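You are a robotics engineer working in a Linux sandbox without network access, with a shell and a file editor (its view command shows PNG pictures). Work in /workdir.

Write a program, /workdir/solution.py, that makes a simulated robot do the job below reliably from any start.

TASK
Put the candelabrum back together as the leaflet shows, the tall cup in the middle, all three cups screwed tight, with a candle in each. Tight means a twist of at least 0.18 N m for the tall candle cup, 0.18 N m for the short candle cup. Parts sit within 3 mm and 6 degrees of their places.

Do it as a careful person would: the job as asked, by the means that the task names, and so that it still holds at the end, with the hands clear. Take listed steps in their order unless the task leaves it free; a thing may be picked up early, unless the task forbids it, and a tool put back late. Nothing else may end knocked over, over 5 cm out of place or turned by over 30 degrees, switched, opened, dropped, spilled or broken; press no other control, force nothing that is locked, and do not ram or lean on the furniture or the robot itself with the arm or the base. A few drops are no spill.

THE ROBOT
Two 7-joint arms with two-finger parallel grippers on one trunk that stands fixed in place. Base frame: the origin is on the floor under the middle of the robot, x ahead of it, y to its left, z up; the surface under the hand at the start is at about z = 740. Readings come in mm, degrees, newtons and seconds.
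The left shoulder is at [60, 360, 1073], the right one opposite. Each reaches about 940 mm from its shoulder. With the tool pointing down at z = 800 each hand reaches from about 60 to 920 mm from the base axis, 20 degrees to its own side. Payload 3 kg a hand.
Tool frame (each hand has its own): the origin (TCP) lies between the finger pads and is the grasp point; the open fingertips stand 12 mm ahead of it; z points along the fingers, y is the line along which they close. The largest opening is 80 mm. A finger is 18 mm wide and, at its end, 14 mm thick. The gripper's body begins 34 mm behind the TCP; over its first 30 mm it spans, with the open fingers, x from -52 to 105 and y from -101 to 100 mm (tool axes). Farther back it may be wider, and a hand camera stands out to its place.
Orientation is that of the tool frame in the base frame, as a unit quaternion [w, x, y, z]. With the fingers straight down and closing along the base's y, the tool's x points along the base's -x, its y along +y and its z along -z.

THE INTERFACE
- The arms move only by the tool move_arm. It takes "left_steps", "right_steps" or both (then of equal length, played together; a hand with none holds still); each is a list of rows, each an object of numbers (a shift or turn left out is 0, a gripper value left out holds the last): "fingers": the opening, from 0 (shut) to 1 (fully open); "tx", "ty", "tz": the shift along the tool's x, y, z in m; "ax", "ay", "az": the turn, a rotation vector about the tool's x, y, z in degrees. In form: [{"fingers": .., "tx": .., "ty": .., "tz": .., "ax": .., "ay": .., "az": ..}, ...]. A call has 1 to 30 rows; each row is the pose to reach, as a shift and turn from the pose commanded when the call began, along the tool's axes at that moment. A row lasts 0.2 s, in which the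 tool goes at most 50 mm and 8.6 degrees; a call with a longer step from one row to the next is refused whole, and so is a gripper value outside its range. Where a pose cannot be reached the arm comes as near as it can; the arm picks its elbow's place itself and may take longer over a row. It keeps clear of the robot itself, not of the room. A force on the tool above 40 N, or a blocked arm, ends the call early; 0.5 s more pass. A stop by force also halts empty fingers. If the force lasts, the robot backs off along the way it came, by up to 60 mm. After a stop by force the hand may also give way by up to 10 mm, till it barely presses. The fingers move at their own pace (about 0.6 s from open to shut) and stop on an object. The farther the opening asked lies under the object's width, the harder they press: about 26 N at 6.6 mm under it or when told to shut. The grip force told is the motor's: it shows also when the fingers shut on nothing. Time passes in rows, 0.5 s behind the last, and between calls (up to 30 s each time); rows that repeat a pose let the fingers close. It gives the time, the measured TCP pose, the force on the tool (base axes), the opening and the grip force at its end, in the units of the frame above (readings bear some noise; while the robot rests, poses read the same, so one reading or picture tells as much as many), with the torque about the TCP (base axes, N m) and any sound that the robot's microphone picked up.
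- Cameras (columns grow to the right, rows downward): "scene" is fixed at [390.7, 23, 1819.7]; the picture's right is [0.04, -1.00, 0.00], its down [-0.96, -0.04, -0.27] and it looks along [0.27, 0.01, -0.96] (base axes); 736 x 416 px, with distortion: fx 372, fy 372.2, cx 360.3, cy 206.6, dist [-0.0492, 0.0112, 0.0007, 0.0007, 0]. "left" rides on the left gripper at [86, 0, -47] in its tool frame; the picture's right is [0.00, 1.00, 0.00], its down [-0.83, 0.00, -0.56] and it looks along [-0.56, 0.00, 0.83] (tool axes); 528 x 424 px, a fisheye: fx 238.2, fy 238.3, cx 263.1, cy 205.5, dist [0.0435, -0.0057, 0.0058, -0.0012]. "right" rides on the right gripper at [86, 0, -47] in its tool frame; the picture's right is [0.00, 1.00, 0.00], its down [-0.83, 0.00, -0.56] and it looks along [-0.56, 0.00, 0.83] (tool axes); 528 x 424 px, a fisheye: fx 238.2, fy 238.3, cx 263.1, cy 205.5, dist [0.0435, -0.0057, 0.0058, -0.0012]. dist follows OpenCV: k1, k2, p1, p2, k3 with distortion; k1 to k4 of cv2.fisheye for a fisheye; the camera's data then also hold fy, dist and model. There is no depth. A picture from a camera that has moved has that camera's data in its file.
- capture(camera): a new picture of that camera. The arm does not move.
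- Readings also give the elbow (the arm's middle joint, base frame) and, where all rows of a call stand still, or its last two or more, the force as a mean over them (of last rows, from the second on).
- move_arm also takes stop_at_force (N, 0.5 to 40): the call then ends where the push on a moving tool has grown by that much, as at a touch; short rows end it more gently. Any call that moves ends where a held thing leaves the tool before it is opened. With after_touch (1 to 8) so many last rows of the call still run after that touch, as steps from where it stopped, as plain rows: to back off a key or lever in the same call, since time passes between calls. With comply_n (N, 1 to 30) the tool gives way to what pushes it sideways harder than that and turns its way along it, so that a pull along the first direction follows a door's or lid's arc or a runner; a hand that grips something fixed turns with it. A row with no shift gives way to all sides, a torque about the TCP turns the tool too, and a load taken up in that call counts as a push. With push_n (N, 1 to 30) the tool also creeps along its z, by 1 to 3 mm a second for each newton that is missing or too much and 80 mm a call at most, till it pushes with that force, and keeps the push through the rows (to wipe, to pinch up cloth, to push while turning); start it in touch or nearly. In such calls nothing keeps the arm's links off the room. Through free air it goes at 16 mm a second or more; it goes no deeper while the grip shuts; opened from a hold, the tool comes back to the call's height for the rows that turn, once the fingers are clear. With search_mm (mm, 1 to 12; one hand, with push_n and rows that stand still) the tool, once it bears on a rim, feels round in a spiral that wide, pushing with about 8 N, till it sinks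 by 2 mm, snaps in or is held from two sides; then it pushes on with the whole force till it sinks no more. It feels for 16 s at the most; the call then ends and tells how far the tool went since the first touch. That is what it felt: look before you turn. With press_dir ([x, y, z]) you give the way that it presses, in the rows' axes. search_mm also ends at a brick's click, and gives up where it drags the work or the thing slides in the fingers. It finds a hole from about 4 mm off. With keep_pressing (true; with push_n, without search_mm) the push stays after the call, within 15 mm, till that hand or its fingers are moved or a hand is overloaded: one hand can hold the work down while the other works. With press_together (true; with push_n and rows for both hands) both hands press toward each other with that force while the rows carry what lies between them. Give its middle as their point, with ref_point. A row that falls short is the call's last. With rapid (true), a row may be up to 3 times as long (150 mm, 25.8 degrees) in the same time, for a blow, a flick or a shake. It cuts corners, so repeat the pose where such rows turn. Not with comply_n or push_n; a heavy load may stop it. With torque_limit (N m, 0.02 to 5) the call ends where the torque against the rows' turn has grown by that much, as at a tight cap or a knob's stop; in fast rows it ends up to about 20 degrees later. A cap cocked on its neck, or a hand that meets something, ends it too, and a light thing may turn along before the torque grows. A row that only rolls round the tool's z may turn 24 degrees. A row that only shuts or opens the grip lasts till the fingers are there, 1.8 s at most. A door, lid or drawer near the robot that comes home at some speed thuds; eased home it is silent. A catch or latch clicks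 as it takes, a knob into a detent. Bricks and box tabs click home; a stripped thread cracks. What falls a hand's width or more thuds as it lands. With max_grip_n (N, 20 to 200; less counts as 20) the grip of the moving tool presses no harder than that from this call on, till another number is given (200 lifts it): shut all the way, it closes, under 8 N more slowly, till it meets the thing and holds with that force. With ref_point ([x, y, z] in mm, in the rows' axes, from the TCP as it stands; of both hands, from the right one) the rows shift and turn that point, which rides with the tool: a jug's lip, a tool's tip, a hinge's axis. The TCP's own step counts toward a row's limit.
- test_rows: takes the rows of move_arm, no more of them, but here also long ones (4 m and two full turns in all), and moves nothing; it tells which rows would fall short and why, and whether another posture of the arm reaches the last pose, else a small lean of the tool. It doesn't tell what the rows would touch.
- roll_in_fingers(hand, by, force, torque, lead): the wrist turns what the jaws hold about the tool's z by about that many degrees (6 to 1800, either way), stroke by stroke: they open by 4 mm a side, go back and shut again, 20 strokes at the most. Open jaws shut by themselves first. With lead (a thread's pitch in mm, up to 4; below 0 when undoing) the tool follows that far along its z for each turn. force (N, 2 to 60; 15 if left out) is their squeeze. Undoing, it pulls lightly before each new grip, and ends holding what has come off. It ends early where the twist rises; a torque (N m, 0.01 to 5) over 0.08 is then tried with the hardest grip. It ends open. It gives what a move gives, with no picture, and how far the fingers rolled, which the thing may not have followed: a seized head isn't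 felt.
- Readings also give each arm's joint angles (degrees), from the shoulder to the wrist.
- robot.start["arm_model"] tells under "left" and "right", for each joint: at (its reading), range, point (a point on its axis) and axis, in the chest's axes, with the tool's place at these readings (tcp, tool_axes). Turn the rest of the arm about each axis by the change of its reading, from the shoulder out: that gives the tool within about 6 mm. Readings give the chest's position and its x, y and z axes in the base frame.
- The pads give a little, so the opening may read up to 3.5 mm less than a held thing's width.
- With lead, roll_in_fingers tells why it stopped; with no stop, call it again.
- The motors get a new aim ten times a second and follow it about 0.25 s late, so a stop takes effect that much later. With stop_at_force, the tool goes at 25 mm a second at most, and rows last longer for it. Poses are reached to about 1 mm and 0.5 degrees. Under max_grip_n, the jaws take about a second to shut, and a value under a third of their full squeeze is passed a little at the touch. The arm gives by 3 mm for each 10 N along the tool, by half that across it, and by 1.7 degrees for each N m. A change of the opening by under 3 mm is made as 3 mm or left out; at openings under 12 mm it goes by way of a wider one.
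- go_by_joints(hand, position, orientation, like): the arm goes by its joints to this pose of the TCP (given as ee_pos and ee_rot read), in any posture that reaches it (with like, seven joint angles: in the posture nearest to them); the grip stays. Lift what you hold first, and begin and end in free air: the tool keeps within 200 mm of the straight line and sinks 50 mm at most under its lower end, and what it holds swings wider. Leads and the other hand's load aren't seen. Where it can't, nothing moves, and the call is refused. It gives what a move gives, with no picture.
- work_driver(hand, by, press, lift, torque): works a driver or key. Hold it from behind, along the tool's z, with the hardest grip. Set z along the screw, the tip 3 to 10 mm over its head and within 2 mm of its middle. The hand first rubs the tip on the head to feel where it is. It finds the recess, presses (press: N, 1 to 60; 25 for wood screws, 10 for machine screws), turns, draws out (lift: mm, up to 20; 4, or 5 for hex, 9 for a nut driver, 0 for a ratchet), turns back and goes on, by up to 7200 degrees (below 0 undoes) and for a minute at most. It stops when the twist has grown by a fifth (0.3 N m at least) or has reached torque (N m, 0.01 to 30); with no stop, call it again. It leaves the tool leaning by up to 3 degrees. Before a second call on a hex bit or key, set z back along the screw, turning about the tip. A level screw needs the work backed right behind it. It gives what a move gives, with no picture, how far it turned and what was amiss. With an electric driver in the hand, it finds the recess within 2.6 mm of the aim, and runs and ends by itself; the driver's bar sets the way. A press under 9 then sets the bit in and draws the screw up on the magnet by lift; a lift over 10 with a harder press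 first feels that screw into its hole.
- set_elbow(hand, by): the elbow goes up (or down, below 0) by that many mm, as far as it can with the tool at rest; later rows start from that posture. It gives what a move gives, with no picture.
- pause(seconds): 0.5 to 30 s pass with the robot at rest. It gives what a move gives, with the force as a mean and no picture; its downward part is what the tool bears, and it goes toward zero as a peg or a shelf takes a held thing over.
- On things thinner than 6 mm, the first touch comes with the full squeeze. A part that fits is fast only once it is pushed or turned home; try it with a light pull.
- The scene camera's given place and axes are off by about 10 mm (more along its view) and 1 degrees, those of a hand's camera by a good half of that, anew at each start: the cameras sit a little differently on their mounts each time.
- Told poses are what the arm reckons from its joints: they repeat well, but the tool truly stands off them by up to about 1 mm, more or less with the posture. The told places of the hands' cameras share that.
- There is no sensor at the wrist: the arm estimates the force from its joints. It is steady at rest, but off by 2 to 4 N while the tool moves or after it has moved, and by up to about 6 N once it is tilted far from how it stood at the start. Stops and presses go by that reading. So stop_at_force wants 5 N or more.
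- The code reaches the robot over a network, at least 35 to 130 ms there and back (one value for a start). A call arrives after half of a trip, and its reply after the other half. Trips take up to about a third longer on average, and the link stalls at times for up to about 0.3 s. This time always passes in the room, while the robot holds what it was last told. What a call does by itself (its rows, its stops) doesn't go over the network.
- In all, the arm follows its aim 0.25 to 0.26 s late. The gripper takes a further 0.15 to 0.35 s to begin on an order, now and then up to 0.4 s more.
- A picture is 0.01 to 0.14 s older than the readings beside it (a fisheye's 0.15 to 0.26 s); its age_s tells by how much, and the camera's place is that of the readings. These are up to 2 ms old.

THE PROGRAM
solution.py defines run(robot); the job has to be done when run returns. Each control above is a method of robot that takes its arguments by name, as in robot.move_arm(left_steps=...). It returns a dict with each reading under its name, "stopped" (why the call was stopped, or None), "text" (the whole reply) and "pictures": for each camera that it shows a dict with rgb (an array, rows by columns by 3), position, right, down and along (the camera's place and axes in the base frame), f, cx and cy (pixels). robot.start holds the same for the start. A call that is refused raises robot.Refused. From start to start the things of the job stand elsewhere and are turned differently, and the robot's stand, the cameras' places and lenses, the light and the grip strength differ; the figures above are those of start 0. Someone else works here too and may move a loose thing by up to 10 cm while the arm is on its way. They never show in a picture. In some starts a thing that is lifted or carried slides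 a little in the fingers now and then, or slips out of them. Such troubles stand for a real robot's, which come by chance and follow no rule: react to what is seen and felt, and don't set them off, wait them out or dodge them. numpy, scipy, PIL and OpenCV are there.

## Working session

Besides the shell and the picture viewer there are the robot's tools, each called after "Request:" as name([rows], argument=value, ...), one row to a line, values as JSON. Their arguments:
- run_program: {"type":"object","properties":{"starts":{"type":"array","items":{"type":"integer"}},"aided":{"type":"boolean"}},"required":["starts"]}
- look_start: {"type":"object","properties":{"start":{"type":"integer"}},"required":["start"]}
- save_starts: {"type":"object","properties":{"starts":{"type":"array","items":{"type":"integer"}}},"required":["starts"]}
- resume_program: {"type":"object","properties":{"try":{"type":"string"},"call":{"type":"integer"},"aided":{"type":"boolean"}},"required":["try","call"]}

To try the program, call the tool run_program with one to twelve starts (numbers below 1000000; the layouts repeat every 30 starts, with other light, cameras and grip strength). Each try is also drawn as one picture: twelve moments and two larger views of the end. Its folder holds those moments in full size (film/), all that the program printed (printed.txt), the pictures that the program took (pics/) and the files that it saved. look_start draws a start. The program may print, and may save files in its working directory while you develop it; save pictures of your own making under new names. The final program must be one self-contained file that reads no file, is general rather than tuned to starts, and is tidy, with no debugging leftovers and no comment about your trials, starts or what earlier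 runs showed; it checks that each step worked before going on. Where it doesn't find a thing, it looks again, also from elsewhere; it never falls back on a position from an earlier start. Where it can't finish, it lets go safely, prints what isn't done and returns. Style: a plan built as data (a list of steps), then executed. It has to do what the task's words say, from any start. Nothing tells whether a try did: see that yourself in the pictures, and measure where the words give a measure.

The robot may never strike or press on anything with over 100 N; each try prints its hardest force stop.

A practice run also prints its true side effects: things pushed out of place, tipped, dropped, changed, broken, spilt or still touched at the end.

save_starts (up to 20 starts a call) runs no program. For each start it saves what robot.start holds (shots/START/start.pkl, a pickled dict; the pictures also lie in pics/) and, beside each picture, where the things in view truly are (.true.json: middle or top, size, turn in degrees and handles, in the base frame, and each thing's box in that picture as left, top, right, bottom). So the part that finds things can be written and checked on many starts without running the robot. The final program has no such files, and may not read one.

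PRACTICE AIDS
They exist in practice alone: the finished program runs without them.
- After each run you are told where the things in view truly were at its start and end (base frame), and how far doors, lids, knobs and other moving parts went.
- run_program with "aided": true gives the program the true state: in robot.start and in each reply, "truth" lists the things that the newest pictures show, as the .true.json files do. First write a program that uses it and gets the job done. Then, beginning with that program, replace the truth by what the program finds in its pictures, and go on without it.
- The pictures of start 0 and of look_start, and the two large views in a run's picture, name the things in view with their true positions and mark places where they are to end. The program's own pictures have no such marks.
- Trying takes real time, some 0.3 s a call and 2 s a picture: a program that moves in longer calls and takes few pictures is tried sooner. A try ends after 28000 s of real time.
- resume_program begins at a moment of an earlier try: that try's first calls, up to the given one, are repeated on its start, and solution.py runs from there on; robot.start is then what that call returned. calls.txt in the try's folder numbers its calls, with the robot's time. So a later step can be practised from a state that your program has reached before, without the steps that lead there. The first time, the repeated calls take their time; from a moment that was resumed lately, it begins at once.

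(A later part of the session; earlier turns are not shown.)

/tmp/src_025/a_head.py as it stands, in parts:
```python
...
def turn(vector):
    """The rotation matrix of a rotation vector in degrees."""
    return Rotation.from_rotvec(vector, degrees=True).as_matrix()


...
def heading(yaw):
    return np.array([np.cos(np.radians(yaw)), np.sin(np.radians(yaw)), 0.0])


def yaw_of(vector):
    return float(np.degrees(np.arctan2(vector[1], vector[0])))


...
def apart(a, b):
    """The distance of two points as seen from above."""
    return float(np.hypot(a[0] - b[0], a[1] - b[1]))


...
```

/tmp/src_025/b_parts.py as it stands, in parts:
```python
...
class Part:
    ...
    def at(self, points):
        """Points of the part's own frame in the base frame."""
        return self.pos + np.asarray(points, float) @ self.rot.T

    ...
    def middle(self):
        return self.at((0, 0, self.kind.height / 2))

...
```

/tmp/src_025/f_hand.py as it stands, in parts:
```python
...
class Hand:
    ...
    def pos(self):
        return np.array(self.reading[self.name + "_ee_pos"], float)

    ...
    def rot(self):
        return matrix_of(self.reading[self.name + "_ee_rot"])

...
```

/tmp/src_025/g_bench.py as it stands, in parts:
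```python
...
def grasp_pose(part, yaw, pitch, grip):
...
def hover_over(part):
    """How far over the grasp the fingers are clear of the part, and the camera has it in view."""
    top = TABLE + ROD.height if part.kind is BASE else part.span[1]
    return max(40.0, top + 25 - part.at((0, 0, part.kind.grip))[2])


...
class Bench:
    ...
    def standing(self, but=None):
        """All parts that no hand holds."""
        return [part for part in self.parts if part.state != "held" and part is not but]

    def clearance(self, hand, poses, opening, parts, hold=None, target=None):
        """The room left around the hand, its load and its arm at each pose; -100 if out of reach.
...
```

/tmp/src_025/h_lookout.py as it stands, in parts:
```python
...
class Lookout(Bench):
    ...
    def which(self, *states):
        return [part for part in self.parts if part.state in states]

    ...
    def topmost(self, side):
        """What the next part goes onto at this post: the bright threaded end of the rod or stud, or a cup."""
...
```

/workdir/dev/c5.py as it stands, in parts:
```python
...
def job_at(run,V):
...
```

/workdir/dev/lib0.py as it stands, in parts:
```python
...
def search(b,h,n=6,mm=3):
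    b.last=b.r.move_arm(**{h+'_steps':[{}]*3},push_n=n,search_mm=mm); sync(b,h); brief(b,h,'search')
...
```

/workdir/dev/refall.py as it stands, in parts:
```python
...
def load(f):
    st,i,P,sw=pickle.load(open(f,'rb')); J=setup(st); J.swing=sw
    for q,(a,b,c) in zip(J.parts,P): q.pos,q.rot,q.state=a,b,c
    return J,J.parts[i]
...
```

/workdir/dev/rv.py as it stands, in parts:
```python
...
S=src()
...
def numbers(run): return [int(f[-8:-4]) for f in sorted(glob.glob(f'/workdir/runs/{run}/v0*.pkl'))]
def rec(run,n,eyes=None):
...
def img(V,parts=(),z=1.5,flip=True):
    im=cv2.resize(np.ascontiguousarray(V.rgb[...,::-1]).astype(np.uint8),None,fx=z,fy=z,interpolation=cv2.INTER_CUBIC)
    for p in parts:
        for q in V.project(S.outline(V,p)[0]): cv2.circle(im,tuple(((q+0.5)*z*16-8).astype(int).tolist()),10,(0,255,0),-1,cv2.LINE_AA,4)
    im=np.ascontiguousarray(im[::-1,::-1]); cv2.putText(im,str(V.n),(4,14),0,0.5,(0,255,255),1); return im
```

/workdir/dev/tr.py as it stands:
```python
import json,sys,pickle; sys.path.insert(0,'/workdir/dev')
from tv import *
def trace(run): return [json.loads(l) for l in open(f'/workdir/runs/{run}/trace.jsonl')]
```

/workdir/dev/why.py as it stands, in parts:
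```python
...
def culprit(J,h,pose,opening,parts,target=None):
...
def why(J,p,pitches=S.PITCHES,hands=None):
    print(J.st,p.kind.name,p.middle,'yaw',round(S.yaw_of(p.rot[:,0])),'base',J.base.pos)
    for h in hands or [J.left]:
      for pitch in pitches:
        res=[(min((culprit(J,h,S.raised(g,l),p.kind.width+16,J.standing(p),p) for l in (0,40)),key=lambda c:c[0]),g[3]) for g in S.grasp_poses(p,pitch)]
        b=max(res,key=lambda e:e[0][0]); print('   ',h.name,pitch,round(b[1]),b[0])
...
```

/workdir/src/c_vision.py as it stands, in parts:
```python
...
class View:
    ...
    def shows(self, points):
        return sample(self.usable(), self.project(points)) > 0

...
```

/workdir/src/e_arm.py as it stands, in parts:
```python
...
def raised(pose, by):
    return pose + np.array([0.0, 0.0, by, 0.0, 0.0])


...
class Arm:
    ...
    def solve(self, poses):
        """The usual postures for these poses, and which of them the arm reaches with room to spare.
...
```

View /workdir/out/a.png

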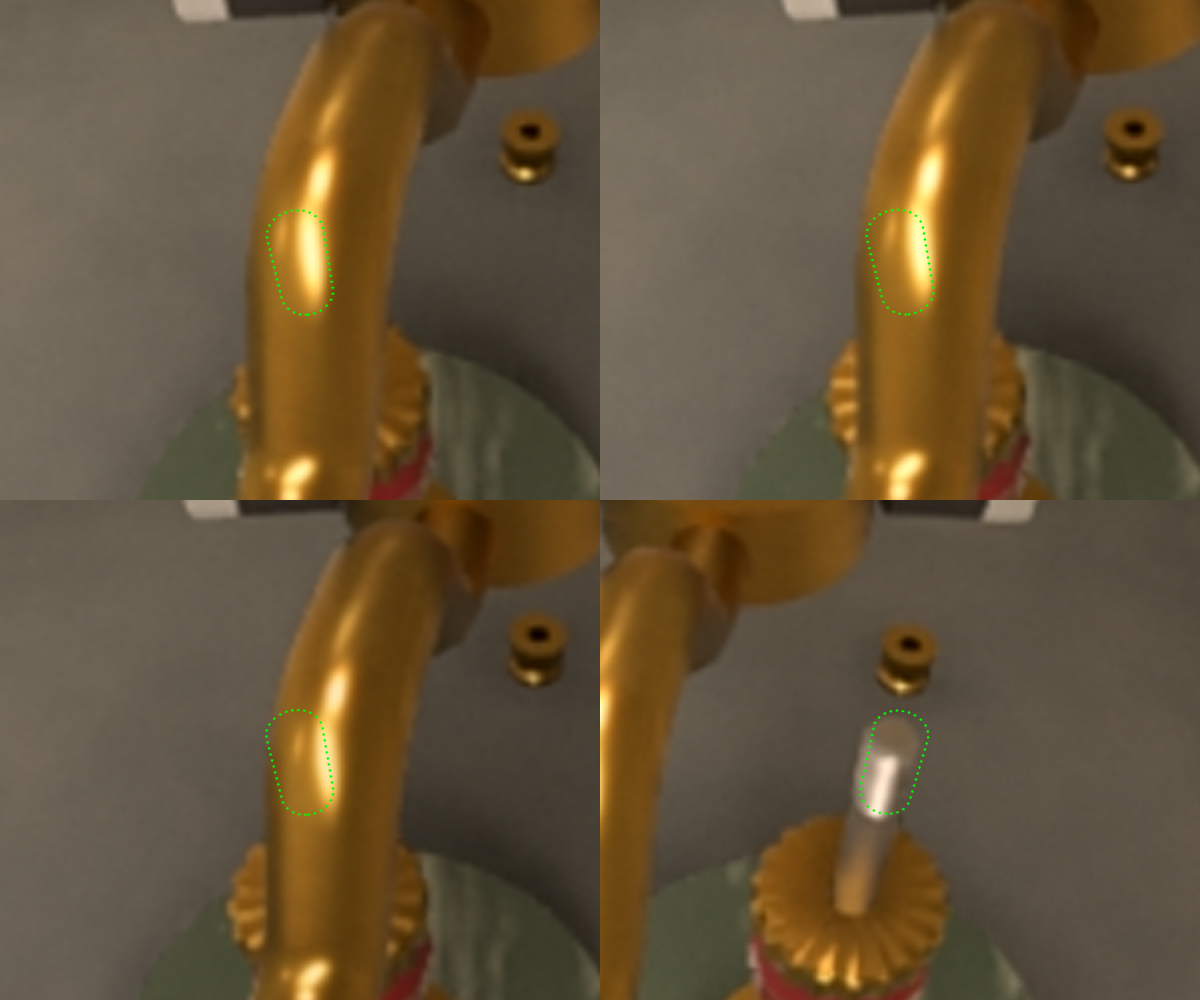

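```bash
cd /workdir; ls out/shut | wc -l; cat out/shut_a.txt out/shut_b.txt | grep tested | awk '{s+=$3} END {print s}'; cat dev/refall.py dev/why.py; cat dev/moved.py | head -30
```

```text
29
945
import sys; sys.path.insert(0,'/workdir/dev')
from top import *
def load(f):
    st,i,P,sw=pickle.load(open(f,'rb')); J=setup(st); J.swing=sw
    for q,(a,b,c) in zip(J.parts,P): q.pos,q.rot,q.state=a,b,c
    return J,J.parts[i]
if __name__=='__main__':
  for f in sys.argv[1:]:
    J,p=load(f); t0=time.time(); g=next(J.moving_grasps(p),None); b=[] if g else J.blockers(p,())
    print(f[-16:],p.kind.name[:6],p.middle[:2].round(),f"{g[0].name} by {S.wrap(g[1][3]-S.yaw_of(p.rot[:,2])):.0f} pitch {g[1][4]:.0f}" if g else f'blockers {len(b)}' if b else 'IMPOSSIBLE',f'{time.time()-t0:.0f}s',flush=True)
import sys; sys.path.insert(0,'/workdir/dev')
from fake import *
def setup(st):
    r=Fake(st); J=r.J=Dry(r); J.T=true_parts(S,truth(st)); J.st=st; J.log=[]; J.pics=0; J.survey(); return J
def culprit(J,h,pose,opening,parts,target=None):
    q,ok=h.arm.solve(pose[None])
    if not ok[0]: return (-100,'reach '+str(q[0].round()))
    tips=S.finger_balls(opening); B=np.vstack([tips,S.PALM_BALLS]); M=pose[:3]+B[:,:3]@S.tool_axes(pose).T; L=h.arm.link_balls(q)[0]
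    M=np.vstack([M,L[:,:3]]); R=np.r_[B[:,3],L[:,3]]; names=['tip']*len(tips)+[f'palm{tuple(int(v) for v in b[:3])}' for b in S.PALM_BALLS]+[f'link{i}' for i in range(len(L))]
    out=[]
    for p in parts: d=S.distance_to(S.columns(p),M)-R; out.append((round(d.min()),p.kind.name,names[d.argmin()]))
    d=J.room.distance(M)-R; out.append((round(d.min()),'room',names[d.argmin()],M[d.argmin()].round().tolist()))
    d=(M[:,2]-740-R)[len(tips):]; out.append((round(d.min()),'table',names[len(tips)+d.argmin()]))
    if target:
        d=(S.distance_to(S.columns(target),M)-R)[len(tips):]+2
        if d.min()<0: out.append((round(d.min())-20,'target',names[len(tips)+d.argmin()]))
    return min(out)
def why(J,p,pitches=S.PITCHES,hands=None):
    print(J.st,p.kind.name,p.middle,'yaw',round(S.yaw_of(p.rot[:,0])),'base',J.base.pos)
    for h in hands or [J.left]:
      for pitch in pitches:
        res=[(min((culprit(J,h,S.raised(g,l),p.kind.width+16,J.standing(p),p) for l in (0,40)),key=lambda c:c[0]),g[3]) for g in S.grasp_poses(p,pitch)]
        b=max(res,key=lambda e:e[0][0]); print('   ',h.name,pitch,round(b[1]),b[0])
if __name__=='__main__':
    k=getattr(S,sys.argv[1])
    for st in map(int,sys.argv[2:]):
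        J=setup(st); why(J,next(p for p in J.parts if p.kind is k),*([S.TIPPING_PITCHES,J.hands] if k is S.TALL_CUP else []))
import sys; sys.path.insert(0,'/workdir/dev')
from rv import *
import os
for run in sorted(os.listdir('/workdir/runs')):
    if not os.path.exists(f'/workdir/runs/{run}/trace.jsonl') or run<(sys.argv[1] if sys.argv[1:] else '009'): continue
    prev=None
    for r in trace(run):
        if 't' not in r or not r.get('truth'): continue
        if prev:
            for t in r['truth']:
                same=[u for u in prev['truth'] if u['name']==t['name']]; now=[u for u in r['truth'] if u['name']==t['name']]
                if not same or t['name'] not in K or len(same)!=len(now): continue
                u=min(same,key=lambda u:S.apart(u['centre'],t['centre'])); d=S.apart(u['centre'],t['centre'])
                dist=lambda r,t:min(np.linalg.norm(np.array(r[h+'_ee_pos'])-t['centre']) for h in S.HANDS)
                if 6<d<110 and t['centre'][2]==u['centre'][2] and min(dist(prev,u),dist(r,t))>35 and t['centre'][2]<835 and (t['name']=='marble base' or t['centre'][2]<780):
                    print(run,r['n'],t['name'],u['centre'],t['centre'],f"t {prev['t']}-{r['t']} dist {dist(prev,u):.0f}->{dist(r,u):.0f} moved {d:.0f}")
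        prev=r
```

```bash
cd /workdir; python - <<'E'
import glob,re,numpy as np
for f in sorted(glob.glob('runs/0*_start*/log.txt')):
    L=open(f).read().split('\n'); last=None; k=0
    for l in L:
        m=re.search(r'\] pick (\w+) ([a-z ]+)@',l)
        if m: last=m[2]; k+=1
        m=re.search(r'\[(\d+) t=(\d+)\]    put (lost|loose) ([a-z ]+)@(\[.*?\]) -> [a-z ]+@(\[.*?\])',l)
        if m:
            a,b=np.array(eval(m[5])),np.array(eval(m[6]))
            if a[0]>0 and 20<np.hypot(*(a-b)[:2]) and m[3]=='lost': print(f.split('/')[1],m[2],'pick#',k,last,'|',m[4],a[:2].round(),b[:2].round(),round(np.hypot(*(a-b)[:2])))
E
```

```text
013_start2 575 pick# 10 drip pan | candle [758.  50.] [831.  36.] 75
013_start5 74 pick# 1 bell foot | bell foot [687. 533.] [741. 535.] 54
013_start5 546 pick# 12 drip pan | drip pan [544. 197.] [922. 178.] 379
017_start0 313 pick# 9 tall candle cup | tall candle cup [380.  40.] [407. -39.] 83
017_start10 918 pick# 18 candle | candle [603.  79.] [788.   3.] 200
017_start13 85 pick# 1 bell foot | bell foot [383. 138.] [444.  60.] 99
017_start13 200 pick# 6 spool neck | spool neck [427. 232.] [442. 249.] 22
021_start32 419 pick# 12 tall candle cup | tall candle cup [797. 278.] [775. 244.] 40
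021_start32 806 pick# 20 short candle cup | short candle cup [538.  54.] [518.  60.] 20
021_start37 483 pick# 15 tall candle cup | tall candle cup [850. 173.] [860. 130.] 44
021_start54 461 pick# 14 tall candle cup | tall candle cup [471. 152.] [434. 150.] 37
021_start54 699 pick# 19 drip pan | drip pan [ 487. -159.] [ 483. -112.] 48
021_start54 703 pick# 20 drip pan | drip pan [ 483. -112.] [479. -58.] 54
022_start67 167 pick# 5 marble base | marble base [712. 290.] [735. 259.] 39
022_start67 221 pick# 8 marble base | marble base [691. 332.] [729. 263.] 78
025_start76 268 pick# 7 drip pan | drip pan [738.  61.] [766.  71.] 30
025_start87 132 pick# 3 ruby glass ball | ruby glass ball [546. 418.] [596. 398.] 54
025_start97 238 pick# 6 beaded collar | beaded collar [910. 259.] [838. 247.] 72
026_start100 134 pick# 3 ruby glass ball | ruby glass ball [439. 365.] [412. 306.] 65
026_start115 168 pick# 4 ruby glass ball | ruby glass ball [687. 337.] [699. 284.] 54
026_start129 223 pick# 6 spool neck | spool neck [467. 475.] [493. 494.] 32
026_start129 227 pick# 7 spool neck | spool neck [493. 494.] [528. 518.] 42
```

```bash
cd /workdir; cat > dev/rem.py <<'E'
import sys; sys.path.insert(0,'/workdir/dev')
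import glob
from refall import *
def real(run,n,name,at):
    import rv, c5
    c5.S=S; rv.S=S; rv.K={k.name:k for k in (*S.INVENTORY,S.ROD)}
    V=rv.rec(run,n); J,h=c5.job_at(run,V); J.st=0
    for p in J.which('lost'): p.state='loose'
    return J,min((p for p in J.which('loose') if name in p.kind.name),key=lambda p:S.apart(p.pos,at))
def fine(J,p,obst,offs=(0,),pitches=range(-68,45,4),step=5):
    best=(-200,)
    for h in J.hands:
        for pitch in pitches:
            if not p.stands: return best
            yaws=np.arange(-270,271,step)
            if p.kind is S.ARM: yaws=(S.yaw_of(p.rot[:,0])+np.add.outer(S.HALF_TURNS,np.arange(-45,46,5))).ravel()
            g0=S.grasp_pose(p,0,pitch,p.kind.grip); d=g0[:3]-p.pos
            for off in offs:
                P=np.array([np.r_[p.pos+S.turn(y*S.UP)@(d+(off,0,0)),y,pitch] for y in yaws])
                g=J.clearance(h,P,p.kind.width+12,obst,target=p); k=g>max(best[0],-30)
                if not k.any(): continue
                for l in (16,S.hover_over(p)): g[k]=np.minimum(g[k],J.clearance(h,S.raised(P[k],l),p.kind.width+12,obst,target=p))
                if g.max()>best[0]: best=(round(g.max(),1),h.name[0],int(P[g.argmax(),3]),pitch,off)
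    return best
def cases():
    yield '129',real('026_start129',139,'spool',(527,517))
    import rv
    yield '76',real('025_start76',rv.numbers('025_start76')[-1],'pan',(766,71))
    for f in sorted(glob.glob('/workdir/out/shut/*.pkl')): yield f[18:-4],load(f)
if __name__=='__main__':
  k=int(sys.argv[1])
  for i,(name,(J,p)) in enumerate(cases()):
    if i%2!=k: continue
    site=[J.base,*J.which('fitted')]
    a=fine(J,p,site); b=fine(J,p,site,(-4,4))
    c=fine(J,p,[q for q in site if S.apart(q.pos,J.base.pos)<5 and q.kind is not S.ARM]); d=fine(J,p,[])
    print(name,p.kind.name[:6],p.middle[:2].round(),'base',J.base.pos[:2].round(),len(site),'fine',a,'off',b,'noarm',c[0],'bare',d,flush=True)
E
export OMP_NUM_THREADS=1; (/tmp/py dev/rem.py 0 > out/rem0.txt 2>&1 &  /tmp/py dev/rem.py 1 > out/rem1.txt 2>&1; wait); cat out/rem0.txt out/rem1.txt | sed 's/np.float64//g'
```

```text
129 spool  [527. 517.] base [456. 275.] 7 fine ((14.5), 'l', 80, 16, 0) off ((15.2), 'l', 75, 16, -4) noarm 15.7 bare ((15.7), 'l', 90, 16, 0)
0_5_868 cross  [868. 436.] base [529. 154.] 6 fine ((3.2), 'l', -171, -36, 0) off ((5.5), 'l', -171, -36, 4) noarm 3.2 bare ((3.2), 'l', -171, -36, 0)
10_15_835 candle [835.  67.] base [603.  79.] 16 fine ((7.6), 'r', -130, -56, 0) off ((5.5), 'r', -125, -56, 4) noarm 11.1 bare ((41.8), 'l', -180, -36, 0)
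11_6_944 spool  [944. 443.] base [801. 252.] 6 fine (-200,) off ((0.0), 'l', -170, -44, 4) noarm -200 bare (-200,)
16_8_695 drip p [696.  71.] base [698. 183.] 8 fine ((-1.5), 'r', 90, 32, 0) off ((0.2), 'l', -110, -20, 4) noarm 26.2 bare ((41.5), 'l', -95, 0, 0)
17_12_918 short  [ 919. -125.] base [604. 190.] 13 fine ((2.1), 'r', 200, -44, 0) off ((17.4), 'r', -140, -52, 4) noarm 2.1 bare ((2.1), 'r', 200, -44, 0)
18_12_967 short  [ 968. -208.] base [707. 179.] 13 fine (-200,) off (-200,) noarm -200 bare (-200,)
19_12_943 short  [943. -51.] base [605. 198.] 13 fine (-200,) off (-200,) noarm -200 bare (-200,)
19_5_832 cross  [832. 421.] base [605. 198.] 6 fine ((-5.5), 'l', 125, -28, 0) off ((-1.0), 'l', 130, -28, 4) noarm -5.5 bare ((-5.5), 'l', 125, -28, 0)
21_15_982 candle [ 983. -105.] base [653. 171.] 16 fine (-200,) off (-200,) noarm -200 bare (-200,)
2_10_829 tall c [838. 316.] base [660. 215.] 9 fine (-200,) off (-200,) noarm -200 bare (-200,)
2_4_878 beaded [879.  43.] base [660. 215.] 5 fine ((-0.6), 'l', -205, -36, 0) off ((1.2), 'l', -200, -32, 4) noarm -0.6 bare ((-0.6), 'l', -205, -36, 0)
2_7_554 drip p [555. 163.] base [660. 215.] 8 fine ((0.1), 'r', 185, -28, 0) off ((2.2), 'r', 180, -28, 4) noarm 26.5 bare ((41.5), 'l', -215, 0, 0)
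3_15_939 candle [ 939. -106.] base [672. 250.] 16 fine (-200,) off (-200,) noarm -200 bare (-200,)
6_5_875 cross  [876. 378.] base [660. 215.] 6 fine ((7.8), 'l', -145, -44, 0) off ((12.2), 'l', -145, -40, 4) noarm 7.8 bare ((7.8), 'l', -145, -44, 0)
8_14_602 candle [603.  41.] base [619. 138.] 14 fine ((-4.4), 'r', -50, -68, 0) off ((-1.5), 'r', -50, -68, 4) noarm 23.9 bare ((82.0), 'l', -225, 0, 0)
76 drip p [766.  71.] base [698. 184.] 11 fine ((1.1), 'l', -215, 8, 0) off ((4.3), 'l', -215, 8, 4) noarm 10.6 bare ((24.5), 'l', 40, 4, 0)
10_14_700 candle [700. 154.] base [603.  79.] 14 fine ((7.3), 'l', 50, -64, 0) off ((10.1), 'l', -130, 44, -4) noarm 43.4 bare ((82.0), 'l', -210, 0, 0)
11_6_936 spool  [936. 373.] base [801. 252.] 6 fine ((-2.1), 'l', -160, -48, 0) off ((-0.8), 'l', -165, -48, 4) noarm -2.1 bare ((14.3), 'l', -180, -36, 0)
15_14_799 candle [799.  76.] base [790. 165.] 14 fine ((-3.1), 'r', -100, -64, 0) off ((-2.3), 'r', -95, -64, 4) noarm 12.5 bare ((51.7), 'l', 125, -36, 0)
16_8_772 drip p [773.  58.] base [698. 183.] 8 fine ((5.0), 'l', 30, -8, 0) off ((5.4), 'l', 20, -8, -4) noarm 11.3 bare ((20.9), 'l', 40, 8, 0)
18_12_921 short  [ 922. -103.] base [707. 179.] 13 fine (-200,) off (-200,) noarm -200 bare (-200,)
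19_12_1009 short  [1009. -130.] base [605. 198.] 13 fine (-200,) off (-200,) noarm -200 bare (-200,)
19_12_974 short  [ 975. -120.] base [605. 198.] 13 fine (-200,) off (-200,) noarm -200 bare (-200,)
21_14_610 candle [610.  93.] base [653. 171.] 14 fine ((5.3), 'r', 95, 44, 0) off ((8.8), 'r', 95, 44, -4) noarm 15.7 bare ((82.0), 'l', -220, 0, 0)
21_9_560 drip p [561. 114.] base [653. 171.] 10 fine ((-4.9), 'r', 170, -36, 0) off ((-4.8), 'r', 165, -36, 4) noarm 26.2 bare ((41.5), 'l', -220, 0, 0)
2_13_970 candle [ 971. -171.] base [660. 215.] 16 fine (-200,) off (-200,) noarm -200 bare (-200,)
2_7_538 drip p [538. 209.] base [660. 215.] 8 fine ((5.2), 'r', -25, 28, 0) off ((6.9), 'r', 205, -24, 4) noarm 29.4 bare ((41.5), 'l', -210, 0, 0)
3_15_932 candle [932. -39.] base [672. 250.] 16 fine (-200,) off (-200,) noarm -200 bare (-200,)
5_8_919 drip p [920. -12.] base [583. 273.] 11 fine (-200,) off (-200,) noarm -200 bare (-200,)
7_10_897 tall c [890. 134.] base [588. 362.] 9 fine (-200,) off (-200,) noarm -200 bare (-200,)
```

```bash
cd /workdir; cat > /tmp/a.py <<'E'
import json,glob,numpy as np
for f in sorted(glob.glob('/workdir/runs/02[1-6]_start*/trace.jsonl')):
    R=[json.loads(l) for l in open(f)]; log=open(f.replace('trace.jsonl','log.txt')).read().split('\n')
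    mounts=[(int(l[1:].split()[0]),l) for l in log if '] mount ' in l]
    for i,r in enumerate(R):
        if 'search_mm' in r['kw']:
            h='left' if 'left_steps' in r['kw'] else 'right'; a,b=R[i-1],r
            m=[l for n,l in mounts if n<=r['n']][-1]
            d=np.array(b[h+'_ee_pos'])-a[h+'_ee_pos']
            print(f.split('/')[3][4:],r['n'],m.split('put the ')[1][:14].ljust(14),'z',a[h+'_ee_pos'][2],'d',d.round(1),'F0',np.round(a[h+'_ft_force']),'F',np.round(b[h+'_ft_force']),f"{b['t']-a['t']:.0f}s",(r['stopped'] or '')[30:55])
E
python /tmp/a.py; python - <<'E'
import json
for run,n in (('026_start129',87),('026_start100',82)):
    for l in open(f'/workdir/runs/{run}/trace.jsonl'):
        r=json.loads(l)
        if n-1<=r['n']<=n+2: print(r['n'],r['call'],r.get('left_ee_pos'),r.get('left_ft_force'),r.get('left_gripper_width'),r['text'])
E
```

```text
start32 40 bell foot (mid z 931.3 d [ -0.2  -0.2 -47.2] F0 [-2. -1. -2.] F [ 2. -2.  1.] 9s it sank and bears again, 
start32 67 fluted stem (m z 939.8 d [  0.4   0.6 -55.9] F0 [-0.  0.  1.] F [ 1. -0.  0.] 7s it sank and bears again, 
start32 94 ruby glass bal z 935.6 d [ -1.7  -0.3 -15. ] F0 [-0. -0.  1.] F [-0. -0.  2.] 4s it sank and bears again, 
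start32 96 ruby glass bal z 920.1 d [ -1.1  -0.7 -36.1] F0 [ 0. -1. -1.] F [-2.  0.  1.] 8s it sank and bears again, 
start32 112 beaded collar  z 920.5 d [ -1.2   0.3 -39.8] F0 [ 0. -2. -1.] F [ 0. -2.  1.] 6s it sank and bears again, 
start32 458 candle (side)  z 975.9 d [ -5.5   1.9 -17.9] F0 [ 1. -0.  0.] F [ 3. -6.  6.] 20s 
start33 51 bell foot (mid z 925.6 d [ -4.9   0.3 -79.5] F0 [ 0. -1. -2.] F [0. 0. 0.] 11s 
start37 96 fluted stem (m z 939.0 d [ -0.5  -0.6 -55.1] F0 [ 0.  1. -2.] F [ 4. -1.  0.] 13s it sank and bears again, 
start37 123 ruby glass bal z 929.4 d [ -0.2  -0.5 -45. ] F0 [ 0. -2. -0.] F [-0.  1.  2.] 7s it sank and bears again, 
start37 309 drip pan (side z 912.4 d [ -1.    0.7 -14.8] F0 [ 0. -0.  0.] F [ 2. -0.  0.] 8s it sank and bears again, 
start54 40 bell foot (mid z 917.2 d [ -0.4  -0.7 -33. ] F0 [-0. -1.  2.] F [-0.  1.  0.] 7s it sank and bears again, 
start54 169 cross arm (mid z 917.0 d [-1.4  0.1  0.2] F0 [-1. -1.  0.] F [ 2. -1. -1.] 4s it sank and bears again, 
start54 175 cross arm (mid z 932.1 d [ -1.2   2.5 -15. ] F0 [ 0. -0.  0.] F [-0. -0. -1.] 6s it sank and bears again, 
start54 177 cross arm (mid z 917.1 d [-0.6 -0.4 -0.3] F0 [ 0. -0. -2.] F [ 2. -1. -2.] 4s it sank and bears again, 
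start54 183 cross arm (mid z 931.4 d [  0.   -0.1 -14.3] F0 [ 0. -0. -2.] F [-1.  1. -1.] 4s it sank and bears again, 
start54 185 cross arm (mid z 917.1 d [ -0.5   0.  -30.8] F0 [-1.  0.  0.] F [-0.  0. -1.] 6s it sank and bears again, 
start54 295 tall candle cu z 960.7 d [-0.8 -2.2 -8.2] F0 [0. 0. 0.] F [-1. -0.  1.] 5s it sank and bears again, 
start54 340 drip pan (side z 913.2 d [  0.9   2.4 -14.9] F0 [-0.  0.  1.] F [0. 0. 1.] 5s it sank and bears again, 
start54 363 drip pan (side z 913.4 d [  1.   -1.6 -14.7] F0 [-1. -0.  1.] F [0. 0. 2.] 5s it sank and bears again, 
start63 123 beaded collar  z 920.1 d [ -1.1  -0.5 -39.3] F0 [ 1. -1.  1.] F [-0.  0.  1.] 6s it sank and bears again, 
start63 140 cross arm (mid z 931.1 d [ -2.   -1.1 -44.5] F0 [-1.  0. -2.] F [ 0.  0. -1.] 7s it sank and bears again, 
start63 169 drip pan (midd z 936.6 d [ -0.9  -1.5 -16.1] F0 [ 0. -1. -1.] F [ 0. -1.  1.] 5s it sank and bears again, 
start63 256 drip pan (side z 912.8 d [  0.8  -2.5 -15. ] F0 [-0. -1. -1.] F [ 1. -0.  0.] 5s it sank and bears again, 
start71 162 cross arm (mid z 921.1 d [  0.6  -0.7 -31.1] F0 [ 6.  0. -1.] F [ 1. -1.  0.] 6s it sank and bears again, 
start85 70 fluted stem (m z 954.1 d [ -0.4   0.3 -14.7] F0 [-0. -2.  0.] F [ 2. -1.  1.] 3s it sank and bears again, 
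start85 72 fluted stem (m z 939.4 d [ -0.7  -1.1 -60.1] F0 [ 2. -1.  1.] F [ 2. -3.  0.] 8s it sank and bears again, 
start85 87 ruby glass bal z 921.0 d [ -0.4   0.2 -36.3] F0 [ 1. -1.  1.] F [-0. -1.  2.] 6s it sank and bears again, 
start85 102 beaded collar  z 932.4 d [ -0.9  -0.8 -48. ] F0 [ 0. -2.  1.] F [ 2. -1.  2.] 7s it sank and bears again, 
start85 117 cross arm (mid z 931.9 d [  0.9   0.4 -45.6] F0 [ 0. -2. -1.] F [ 1. -1.  3.] 6s it sank and bears again, 
start85 132 spool neck (mi z 919.6 d [-1.4 -0.2 -0.3] F0 [ 2. -1.  1.] F [ 3. -2. -1.] 4s it sank and bears again, 
start85 134 spool neck (mi z 919.2 d [  0.6   0.1 -18.9] F0 [ 2. -1.  2.] F [2. 0. 1.] 4s it sank and bears again, 
start62 40 bell foot (mid z 916.1 d [ -1.1  -0.4 -31.7] F0 [ 1. -2. -3.] F [ 2. -0. -3.] 8s it sank and bears again, 
start62 55 fluted stem (m z 939.3 d [ -0.1   0.  -55. ] F0 [ 1. -1. -2.] F [ 2. -3. -1.] 9s it sank and bears again, 
start62 70 ruby glass bal z 934.6 d [ -0.6   0.8 -50.4] F0 [-1. -2. -1.] F [ 0. -1. -2.] 7s it sank and bears again, 
start62 99 cross arm (mid z 932.3 d [  1.   -0.5 -45.4] F0 [ 2. -0. -4.] F [-0. -2. -4.] 6s it sank and bears again, 
start64 56 fluted stem (m z 939.5 d [ -0.7  -0.3 -55.2] F0 [ 1.  0. -1.] F [ 4. -1.  0.] 8s it sank and bears again, 
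start64 85 beaded collar  z 931.7 d [ -1.2   3.4 -14.9] F0 [ 1. -0. -1.] F [ 2. -1. -0.] 6s it sank and bears again, 
start64 87 beaded collar  z 916.8 d [  0.8  -0.4 -32.4] F0 [ 2. -1. -0.] F [ 0. -2. -0.] 5s it sank and bears again, 
start64 113 cross arm (mid z 932.3 d [ -0.5  -0.5 -15. ] F0 [ 0. -1. -2.] F [ 1. -1. -3.] 4s it sank and bears again, 
start64 115 cross arm (mid z 917.3 d [ -0.8  -0.4 -30.7] F0 [ 1. -1. -2.] F [ 3.  1. -4.] 6s it sank and bears again, 
start64 132 spool neck (mi z 933.1 d [ -0.1  -0.3 -32.9] F0 [-1.  1. -3.] F [ 1.  1. -1.] 6s it sank and bears again, 
start64 160 drip pan (midd z 924.6 d [-1.2  0.1 -6.5] F0 [ 1. -1. -2.] F [ 4.  0. -2.] 6s it sank and bears again, 
start65 40 bell foot (mid z 916.3 d [  0.    0.2 -31.6] F0 [ 1.  2. -1.] F [2. 1. 0.] 8s it sank and bears again, 
start65 85 beaded collar  z 917.0 d [  0.8   0.6 -32.2] F0 [-0.  2.  2.] F [1. 1. 2.] 5s it sank and bears again, 
start65 100 cross arm (mid z 917.7 d [  0.8   0.  -30.8] F0 [ 0.  2. -0.] F [ 1.  0. -0.] 5s it sank and bears again, 
start65 244 drip pan (side z 913.7 d [ -0.3   1.1 -14.9] F0 [-0.  1.  1.] F [-0.  1.  3.] 4s it sank and bears again, 
start69 54 fluted stem (m z 939.3 d [  0.7   0.5 -54.8] F0 [-1. -1.  3.] F [-1. -0.  1.] 7s it sank and bears again, 
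start69 71 ruby glass bal z 935.2 d [  0.1  -0.1 -51. ] F0 [ 0. -2.  1.] F [ 0. -1.  1.] 6s it sank and bears again, 
start69 100 cross arm (mid z 917.5 d [ -0.6   0.5 -30.6] F0 [ 0. -1.  0.] F [ 0. -1.  1.] 6s it sank and bears again, 
start69 117 spool neck (mi z 919.4 d [  0.5   1.1 -18.9] F0 [-1. -3.  4.] F [-0. -1.  0.] 6s it sank and bears again, 
start69 132 drip pan (midd z 931.7 d [  1.    1.7 -16. ] F0 [-0. -0.  1.] F [ 0. -1.  2.] 5s it sank and bears again, 
start76 56 fluted stem (m z 939.4 d [  0.4   0.2 -54.3] F0 [0. 2. 1.] F [0. 2. 1.] 8s it sank and bears again, 
start76 71 ruby glass bal z 920.2 d [ -0.2  -0.3 -35.6] F0 [ 0.  0. -0.] F [-1.  1.  0.] 6s it sank and bears again, 
start76 86 beaded collar  z 918.6 d [  0.6  -0.5 -34. ] F0 [-1.  2.  3.] F [-1.  1.  0.] 6s it sank and bears again, 
start76 101 cross arm (mid z 931.3 d [ -0.5   0.1 -14.3] F0 [-0. -0. -3.] F [-2. -0. -2.] 3s it sank and bears again, 
start76 103 cross arm (mid z 917.0 d [ -0.6  -1.1 -30.6] F0 [-2.  0. -1.] F [-1.  2. -1.] 8s it sank and bears again, 
start76 118 spool neck (mi z 919.4 d [ -0.3  -0.1 -18.9] F0 [-2.  2.  0.] F [-2.  0.  0.] 5s it sank and bears again, 
start76 140 drip pan (midd z 932.0 d [ -0.6  -0.9 -14.8] F0 [1. 1. 1.] F [-1.  1.  2.] 4s it sank and bears again, 
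start86 40 bell foot (mid z 934.2 d [  2.1  -0.2 -12.3] F0 [-2.  2.  1.] F [-0. -0. -1.] 5s it sank and bears again, 
start86 42 bell foot (mid z 919.6 d [  0.3  -0.3 -35.3] F0 [-1.  1.  0.] F [-2.  1.  2.] 8s it sank and bears again, 
start86 57 fluted stem (m z 954.4 d [ -1.5   0.1 -70.1] F0 [-0.  0.  1.] F [-1. -0.  1.] 8s it sank and bears again, 
start86 72 ruby glass bal z 920.8 d [ -0.1  -0.4 -36.4] F0 [-2.  1.  1.] F [0. 2. 1.] 6s it sank and bears again, 
start86 87 beaded collar  z 919.6 d [  0.8  -0.2 -35.1] F0 [-2.  1.  2.] F [-1. -0.  1.] 5s it sank and bears again, 
start86 102 cross arm (mid z 917.3 d [ -0.2   0.1 -30.8] F0 [-2.  1. -3.] F [-1.  2. -3.] 7s it sank and bears again, 
start86 117 spool neck (mi z 920.3 d [  1.    0.9 -18.8] F0 [-1.  0.  2.] F [-2.  1.  1.] 5s it sank and bears again, 
start86 132 drip pan (midd z 932.3 d [  0.8   1.2 -15.6] F0 [-1.  1.  1.] F [-2.  1.  1.] 9s it sank and bears again, 
start86 379 candle (middle z 1003.1 d [ -1.2   1.7 -16.5] F0 [-1.  2. -0.] F [0. 1. 1.] 10s it sank and bears again, 
start87 87 beaded collar  z 931.9 d [  1.6   0.9 -46.9] F0 [-0.  1.  3.] F [1. 0. 1.] 7s it sank and bears again, 
start87 130 drip pan (midd z 931.9 d [  1.6   1.9 -16. ] F0 [0. 0. 2.] F [ 1. -1.  2.] 5s it sank and bears again, 
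start87 231 drip pan (side z 913.4 d [ -0.1  -1.3 -14.8] F0 [-1.  0.  1.] F [-2. -1.  3.] 4s it sank and bears again, 
start87 247 short candle c z 936.7 d [-2.3  4.5 -7.4] F0 [-2. -2. -1.] F [ 0. -2. -1.] 6s it sank and bears again, 
start97 95 ruby glass bal z 920.0 d [  0.3  -0.9 -35.4] F0 [ 0.  2. -0.] F [-0.  1.  0.] 7s it sank and bears again, 
start97 135 cross arm (mid z 917.9 d [  0.   -0.4 -30. ] F0 [-0.  0. -2.] F [ 0.  1. -3.] 6s it sank and bears again, 
start97 164 drip pan (midd z 932.4 d [  1.    1.4 -15.6] F0 [ 1.  1. -0.] F [-1.  1.  1.] 4s it sank and bears again, 
start100 82 ruby glass bal z 920.0 d [  0.7   1.  -35.5] F0 [-0. -0.  2.] F [0. 1. 1.] 6s the force on the tool pas
start100 97 beaded collar  z 916.5 d [  0.9   0.9 -32.1] F0 [ 0.  1. -1.] F [-3.  0.  2.] 8s it sank and bears again, 
start100 139 spool neck (mi z 919.9 d [  0.5  -0.2 -18.7] F0 [-0. -2.  3.] F [ 2. -0.  1.] 3s it sank and bears again, 
start100 156 drip pan (midd z 934.1 d [ -1.4   1.  -15.2] F0 [1. 1. 2.] F [-0.  1.  2.] 4s it sank and bears again, 
start100 305 short candle c z 939.7 d [-1.6 -1.6 -7.4] F0 [-2. -0.  1.] F [ 1. -2.  2.] 3s it sank and bears again, 
start100 380 candle (middle z 1004.2 d [ -1.9  -2.6 -17.7] F0 [-0. -2. -0.] F [ 2. -1. -0.] 12s  it sank and bears again,
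start115 96 ruby glass bal z 920.3 d [ -0.4  -0.3 -36. ] F0 [-1. -1.  0.] F [ 0. -1.  2.] 6s it sank and bears again, 
start115 111 beaded collar  z 917.5 d [ -0.6   0.4 -33.1] F0 [ 1. -1.  0.] F [-0. -1.  0.] 6s it sank and bears again, 
start115 140 spool neck (mi z 919.0 d [  0.5   1.3 -18.9] F0 [ 0. -2.  1.] F [ 1. -2.  1.] 5s it sank and bears again, 
start115 241 drip pan (side z 913.5 d [  0.1  -2.4 -15. ] F0 [ 0. -1.  2.] F [ 0. -2.  0.] 5s it sank and bears again, 
start115 256 short candle c z 936.4 d [ 1.1 10.2 -7.7] F0 [ 1. -1.  0.] F [-3. -8.  4.] 11s 
start124 40 bell foot (mid z 916.7 d [  0.8   0.2 -31.9] F0 [ 2. -0. -2.] F [-1. -0.  0.] 8s it sank and bears again, 
start124 83 beaded collar  z 916.9 d [  0.2   1.2 -32.2] F0 [-2.  1. -0.] F [-0.  0.  0.] 6s it sank and bears again, 
start124 200 spool neck (mi z 919.7 d [ -0.5  -0.1 -18.7] F0 [-0. -0. -1.] F [-0.  1.  1.] 4s it sank and bears again, 
start124 215 drip pan (midd z 932.7 d [ -0.5  -0.3 -14.4] F0 [ 2. -0. -2.] F [ 1. -1.  0.] 3s it sank and bears again, 
start124 440 candle (side)  z 978.3 d [ -1.2   0.  -18. ] F0 [-0.  1.  0.] F [0. 1. 0.] 3s it sank and bears again, 
start129 42 bell foot (mid z 916.8 d [ -0.6   0.4 -32.9] F0 [-1. -0.  1.] F [-1.  0.  1.] 6s it sank and bears again, 
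start129 87 beaded collar  z 931.2 d [ -0.1   0.7 -47.1] F0 [-1. -0. -0.] F [-1.  0. -0.] 6s the force on the tool pas
start129 102 cross arm (mid z 917.1 d [ -0.5   0.8 -30.7] F0 [-0.  0.  0.] F [ 0.  0. -2.] 5s it sank and bears again, 
86 move_arm [454.7, 275.0, 931.2] [-0.6, -0.4, -0.3] 35.0 ["stopped in row 4 (left hand): the force on the tool changed by as much as was asked; the commanded pose now lies on the row's line, as far along as the tool got"]
87 move_arm [454.6, 275.7, 884.1] [-0.6, 0.3, -0.1] 35.0 ['the left tool went since the first touch: [-0.5, 1.1, -47.0]', 'stopped in row 3 (left hand): the force on the tool passed its limit at 40 N (the readings are from after the stop); the commanded pose is now the measured one']
88 move_arm [454.6, 275.7, 884.1] [-0.6, 0.2, 0.5] 50.9 []
89 move_arm [454.6, 274.6, 972.1] [-1.4, 0.0, -1.7] 50.9 []
81 move_arm [603.4, 78.5, 920.0] [-0.4, -0.5, 1.8] 35.3 ["stopped in row 8 (left hand): the force on the tool changed by as much as was asked; the commanded pose now lies on the row's line, as far along as the tool got"]
82 move_arm [604.1, 79.5, 884.5] [0.0, 1.3, 1.2] 35.3 ['the left tool went since the first touch: [0.8, 0.8, -35.8]', 'stopped in row 3 (left hand): the force on the tool passed its limit at 40 N (the readings are from after the stop); the commanded pose is now the measured one']
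83 move_arm [604.1, 79.5, 884.5] [0.5, 1.2, 1.0] 51.1 []
84 move_arm [603.6, 78.7, 975.9] [0.7, 0.2, 1.6] 51.1 []
```

```bash
cd /workdir; cat > dev/c8.py <<'E'
# after a batch: stops, elbows while rolling, twists
import json,glob,sys,re,numpy as np
for f in sorted(glob.glob(f'/workdir/runs/{sys.argv[1]}*/trace.jsonl')):
    R=[json.loads(l) for l in open(f)]; log=open(f.replace('trace.jsonl','log.txt')).read()
    print(f.split('/')[3],'twists',re.findall(r'twist \w+ [\d.]+ -> ([-\d.]+)',log),'rolls',[(r['kw']['hand'][0],round(r[r['kw']['hand']+'_elbow'][1]),round(r['fingers rolled'])) for r in R if r['call']=='roll_in_fingers'])
    for r in R:
        s=r.get('stopped')
        if s and not any(k in s for k in('as much as was asked','sank and bears','twist at the wrist rose')): print('    ',r['n'],r['call'],s[:150])
E
python dev/c8.py 026
```

```text
026_start100 twists ['0.30', '0.32', '0.27'] rolls [('l', 305, 720), ('l', 293, 370), ('l', 319, 720), ('l', 295, 382), ('l', 294, 720), ('l', 282, 370)]
     82 move_arm stopped in row 3 (left hand): the force on the tool passed its limit at 40 N (the readings are from after the stop); the commanded pose is now the mea
026_start115 twists ['0.25', '0.46', '0.41'] rolls [('l', 296, 720), ('l', 282, 370), ('l', 329, 720), ('l', 313, 370), ('r', -203, 720), ('r', -206, 393)]
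026_start124 twists ['0.47', '0.35', '0.29'] rolls [('l', 340, 720), ('l', 329, 356), ('l', 366, 720), ('l', 350, 356), ('l', 323, 720), ('l', 302, 356)]
026_start129 twists [] rolls []
     87 move_arm stopped in row 3 (left hand): the force on the tool passed its limit at 40 N (the readings are from after the stop); the commanded pose is now the mea
```

```bash
cd /workdir; grep -l -i crack runs/02*/trace.jsonl; cat > /tmp/a.py <<'E'
from rv import *
from c5 import job_at
import re,os
out={}
for run in sorted(os.listdir('/workdir/runs')):
    if run<'025' : continue
    log=open(f'/workdir/runs/{run}/log.txt').read().split('\n'); cur=None
    for l in log:
        m=re.search(r'\] mount \w+ put the ([a-z ]+) \(',l)
        if m: cur=m[1]
        if '] tighten' in l: cur=None
        m=re.match(r'\[(\d+) t=\d+\] +(aim view (-?\d)|!! aim)',l)
        if m and cur:
            V=rec(run,int(m[1])); J,h=job_at(run,V); t=J.topmost(int(m[3] or 0))
            s=V.shows(t.at(t.kind.points)).mean(); out.setdefault(cur,[]).append(f"{s:.2f}"+('!' if not m[3] else '')+(f'({run[9:]}:{m[1]})' if s<0.6 else '')); cur=None
for k,v in out.items(): print(k,' '.join(sorted(v)))
V=rec('026_start115',67); J,h=job_at('026_start115',V); cv2.imwrite('out/a.png',img(V,[J.topmost(0)],z=2))
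E
/tmp/py /tmp/a.py
```

```text
bell foot 1.00 1.00 1.00 1.00 1.00 1.00 1.00 1.00 1.00 1.00 1.00 1.00
fluted stem 1.00 1.00 1.00 1.00 1.00 1.00 1.00 1.00 1.00 1.00 1.00 1.00 1.00!
ruby glass ball 1.00 1.00 1.00 1.00 1.00 1.00 1.00 1.00 1.00 1.00 1.00 1.00
beaded collar 1.00 1.00 1.00 1.00 1.00 1.00 1.00 1.00 1.00 1.00 1.00 1.00
cross arm 0.00!(124:112) 0.00!(124:129) 0.00!(124:146) 0.00!(124:164) 0.00!(124:95) 0.10(129:99) 1.00 1.00 1.00 1.00 1.00 1.00 1.00 1.00 1.00 1.00 1.00
spool neck 1.00 1.00 1.00 1.00 1.00 1.00 1.00 1.00 1.00 1.00 1.00
drip pan 1.00 1.00 1.00 1.00 1.00 1.00 1.00 1.00 1.00 1.00 1.00 1.00 1.00 1.00 1.00 1.00 1.00 1.00 1.00 1.00 1.00 1.00 1.00 1.00 1.00 1.00 1.00 1.00 1.00 1.00 1.00 1.00
tall candle cup 1.00 1.00 1.00 1.00 1.00 1.00 1.00 1.00 1.00 1.00 1.00
short candle cup 1.00 1.00 1.00 1.00 1.00 1.00 1.00 1.00 1.00 1.00 1.00 1.00 1.00 1.00 1.00 1.00 1.00 1.00 1.00 1.00
candle 1.00 1.00 1.00 1.00 1.00 1.00 1.00 1.00 1.00 1.00 1.00 1.00 1.00 1.00 1.00 1.00 1.00 1.00 1.00 1.00 1.00 1.00 1.00 1.00 1.00 1.00 1.00 1.00 1.00
```

View /workdir/out/a.png

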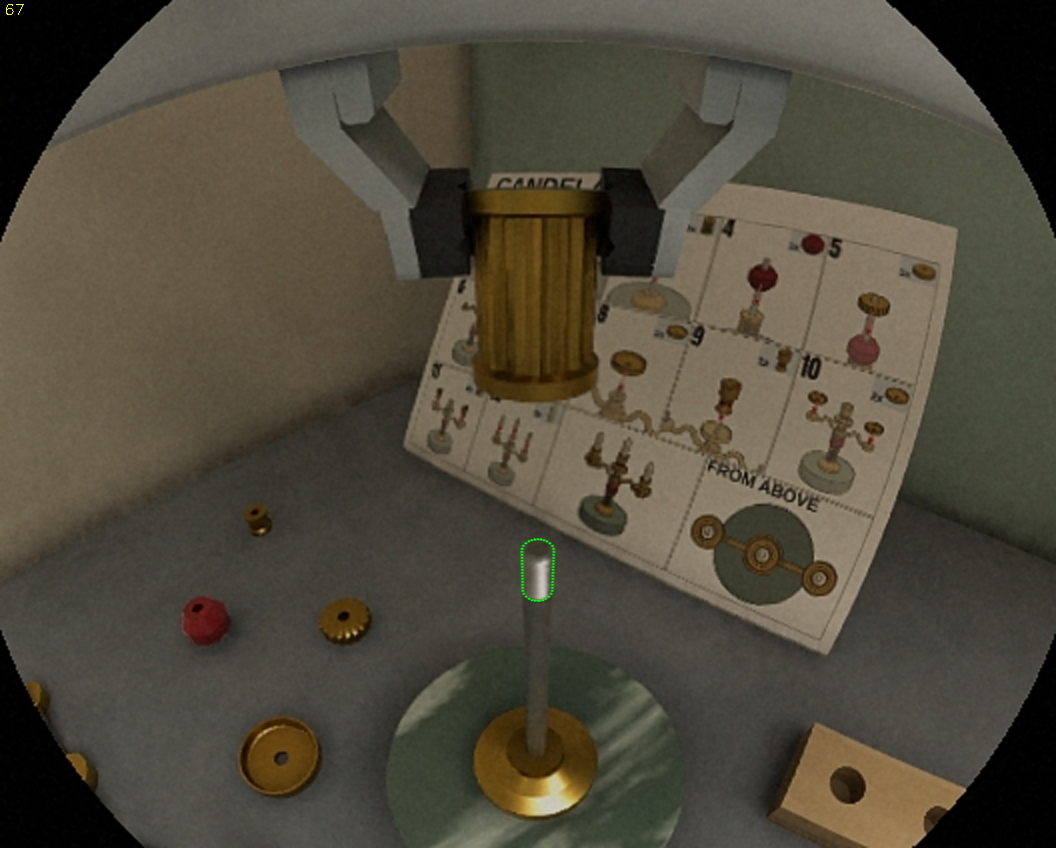

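```bash
cd /workdir; cat > /tmp/a.py <<'E'
from rv import *
from c5 import job_at
import why; why.S=S
for run,n,entry in (('026_start124',95,[642.7, 219.6, 932.3, 88.4, 0.2]),('026_start129',99,[455.1, 274.7, 932.2, -90.0, 0.1])):
    V=rec(run,n); J,h=job_at(run,V); entry=np.array(entry); print(V.tool_pos, V.eye.fix)
    hold=S.Part(S.ARM,V.state['hold'][1],V.state['hold'][2],'held')
    for far,by in ((0,0),(24,90),(24,-90),(36,90),(36,-90)):
        p=S.raised(entry,40)+np.r_[far*S.heading(entry[3]+by),0,0]
        print(far,by,J.clearance(h,p[None],30,J.standing(),hold),why.culprit(J,h,p,30,J.standing()),h.arm.solve(p[None])[0].round())
E
/tmp/py /tmp/a.py
```

```text
[666.5 219.5 972.4] [ 4.4  5.2  1.8 -0.5 -0.1  0.2]
0 0 [38.5] (41, 'rod', 'tip') [[ 14.  15.  -0. 114.  -0.  51. 102.]]
24 90 [37.4] (39, 'rod', 'tip') [[ 14.  11.  -0. 119.  -0.  49. 103.]]
24 -90 [37.4] (39, 'rod', 'tip') [[ 13.  19.  -0. 109.  -0.  53. 102.]]
36 90 [39.2] (39, 'rod', 'tip') [[ 14.   9.  -0. 122.  -0.  49. 103.]]
36 -90 [39.2] (39, 'rod', 'tip') [[ 13.  21.  -0. 106.  -0.  54. 101.]]
[430.6 275.  971.2] [-6.2  4.9 -1.2  0.7  0.5  0.4]
0 0 [38.5] (41, 'rod', 'tip') [[ 12. -16.   0. 153.   0.  44. -78.]]
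24 90 [37.4] (39, 'rod', 'tip') [[ 11. -12.   0. 148.   0.  44. -79.]]
24 -90 [37.4] (39, 'rod', 'tip') [[ 13. -21.   0. 157.   0.  44. -77.]]
36 90 [39.1] (39, 'rod', 'tip') [[ 11. -10.   0. 146.   0.  44. -79.]]
36 -90 [39.1] (39, 'rod', 'tip') [[ 13. -23.   0. 159.   0.  44. -77.]]
```

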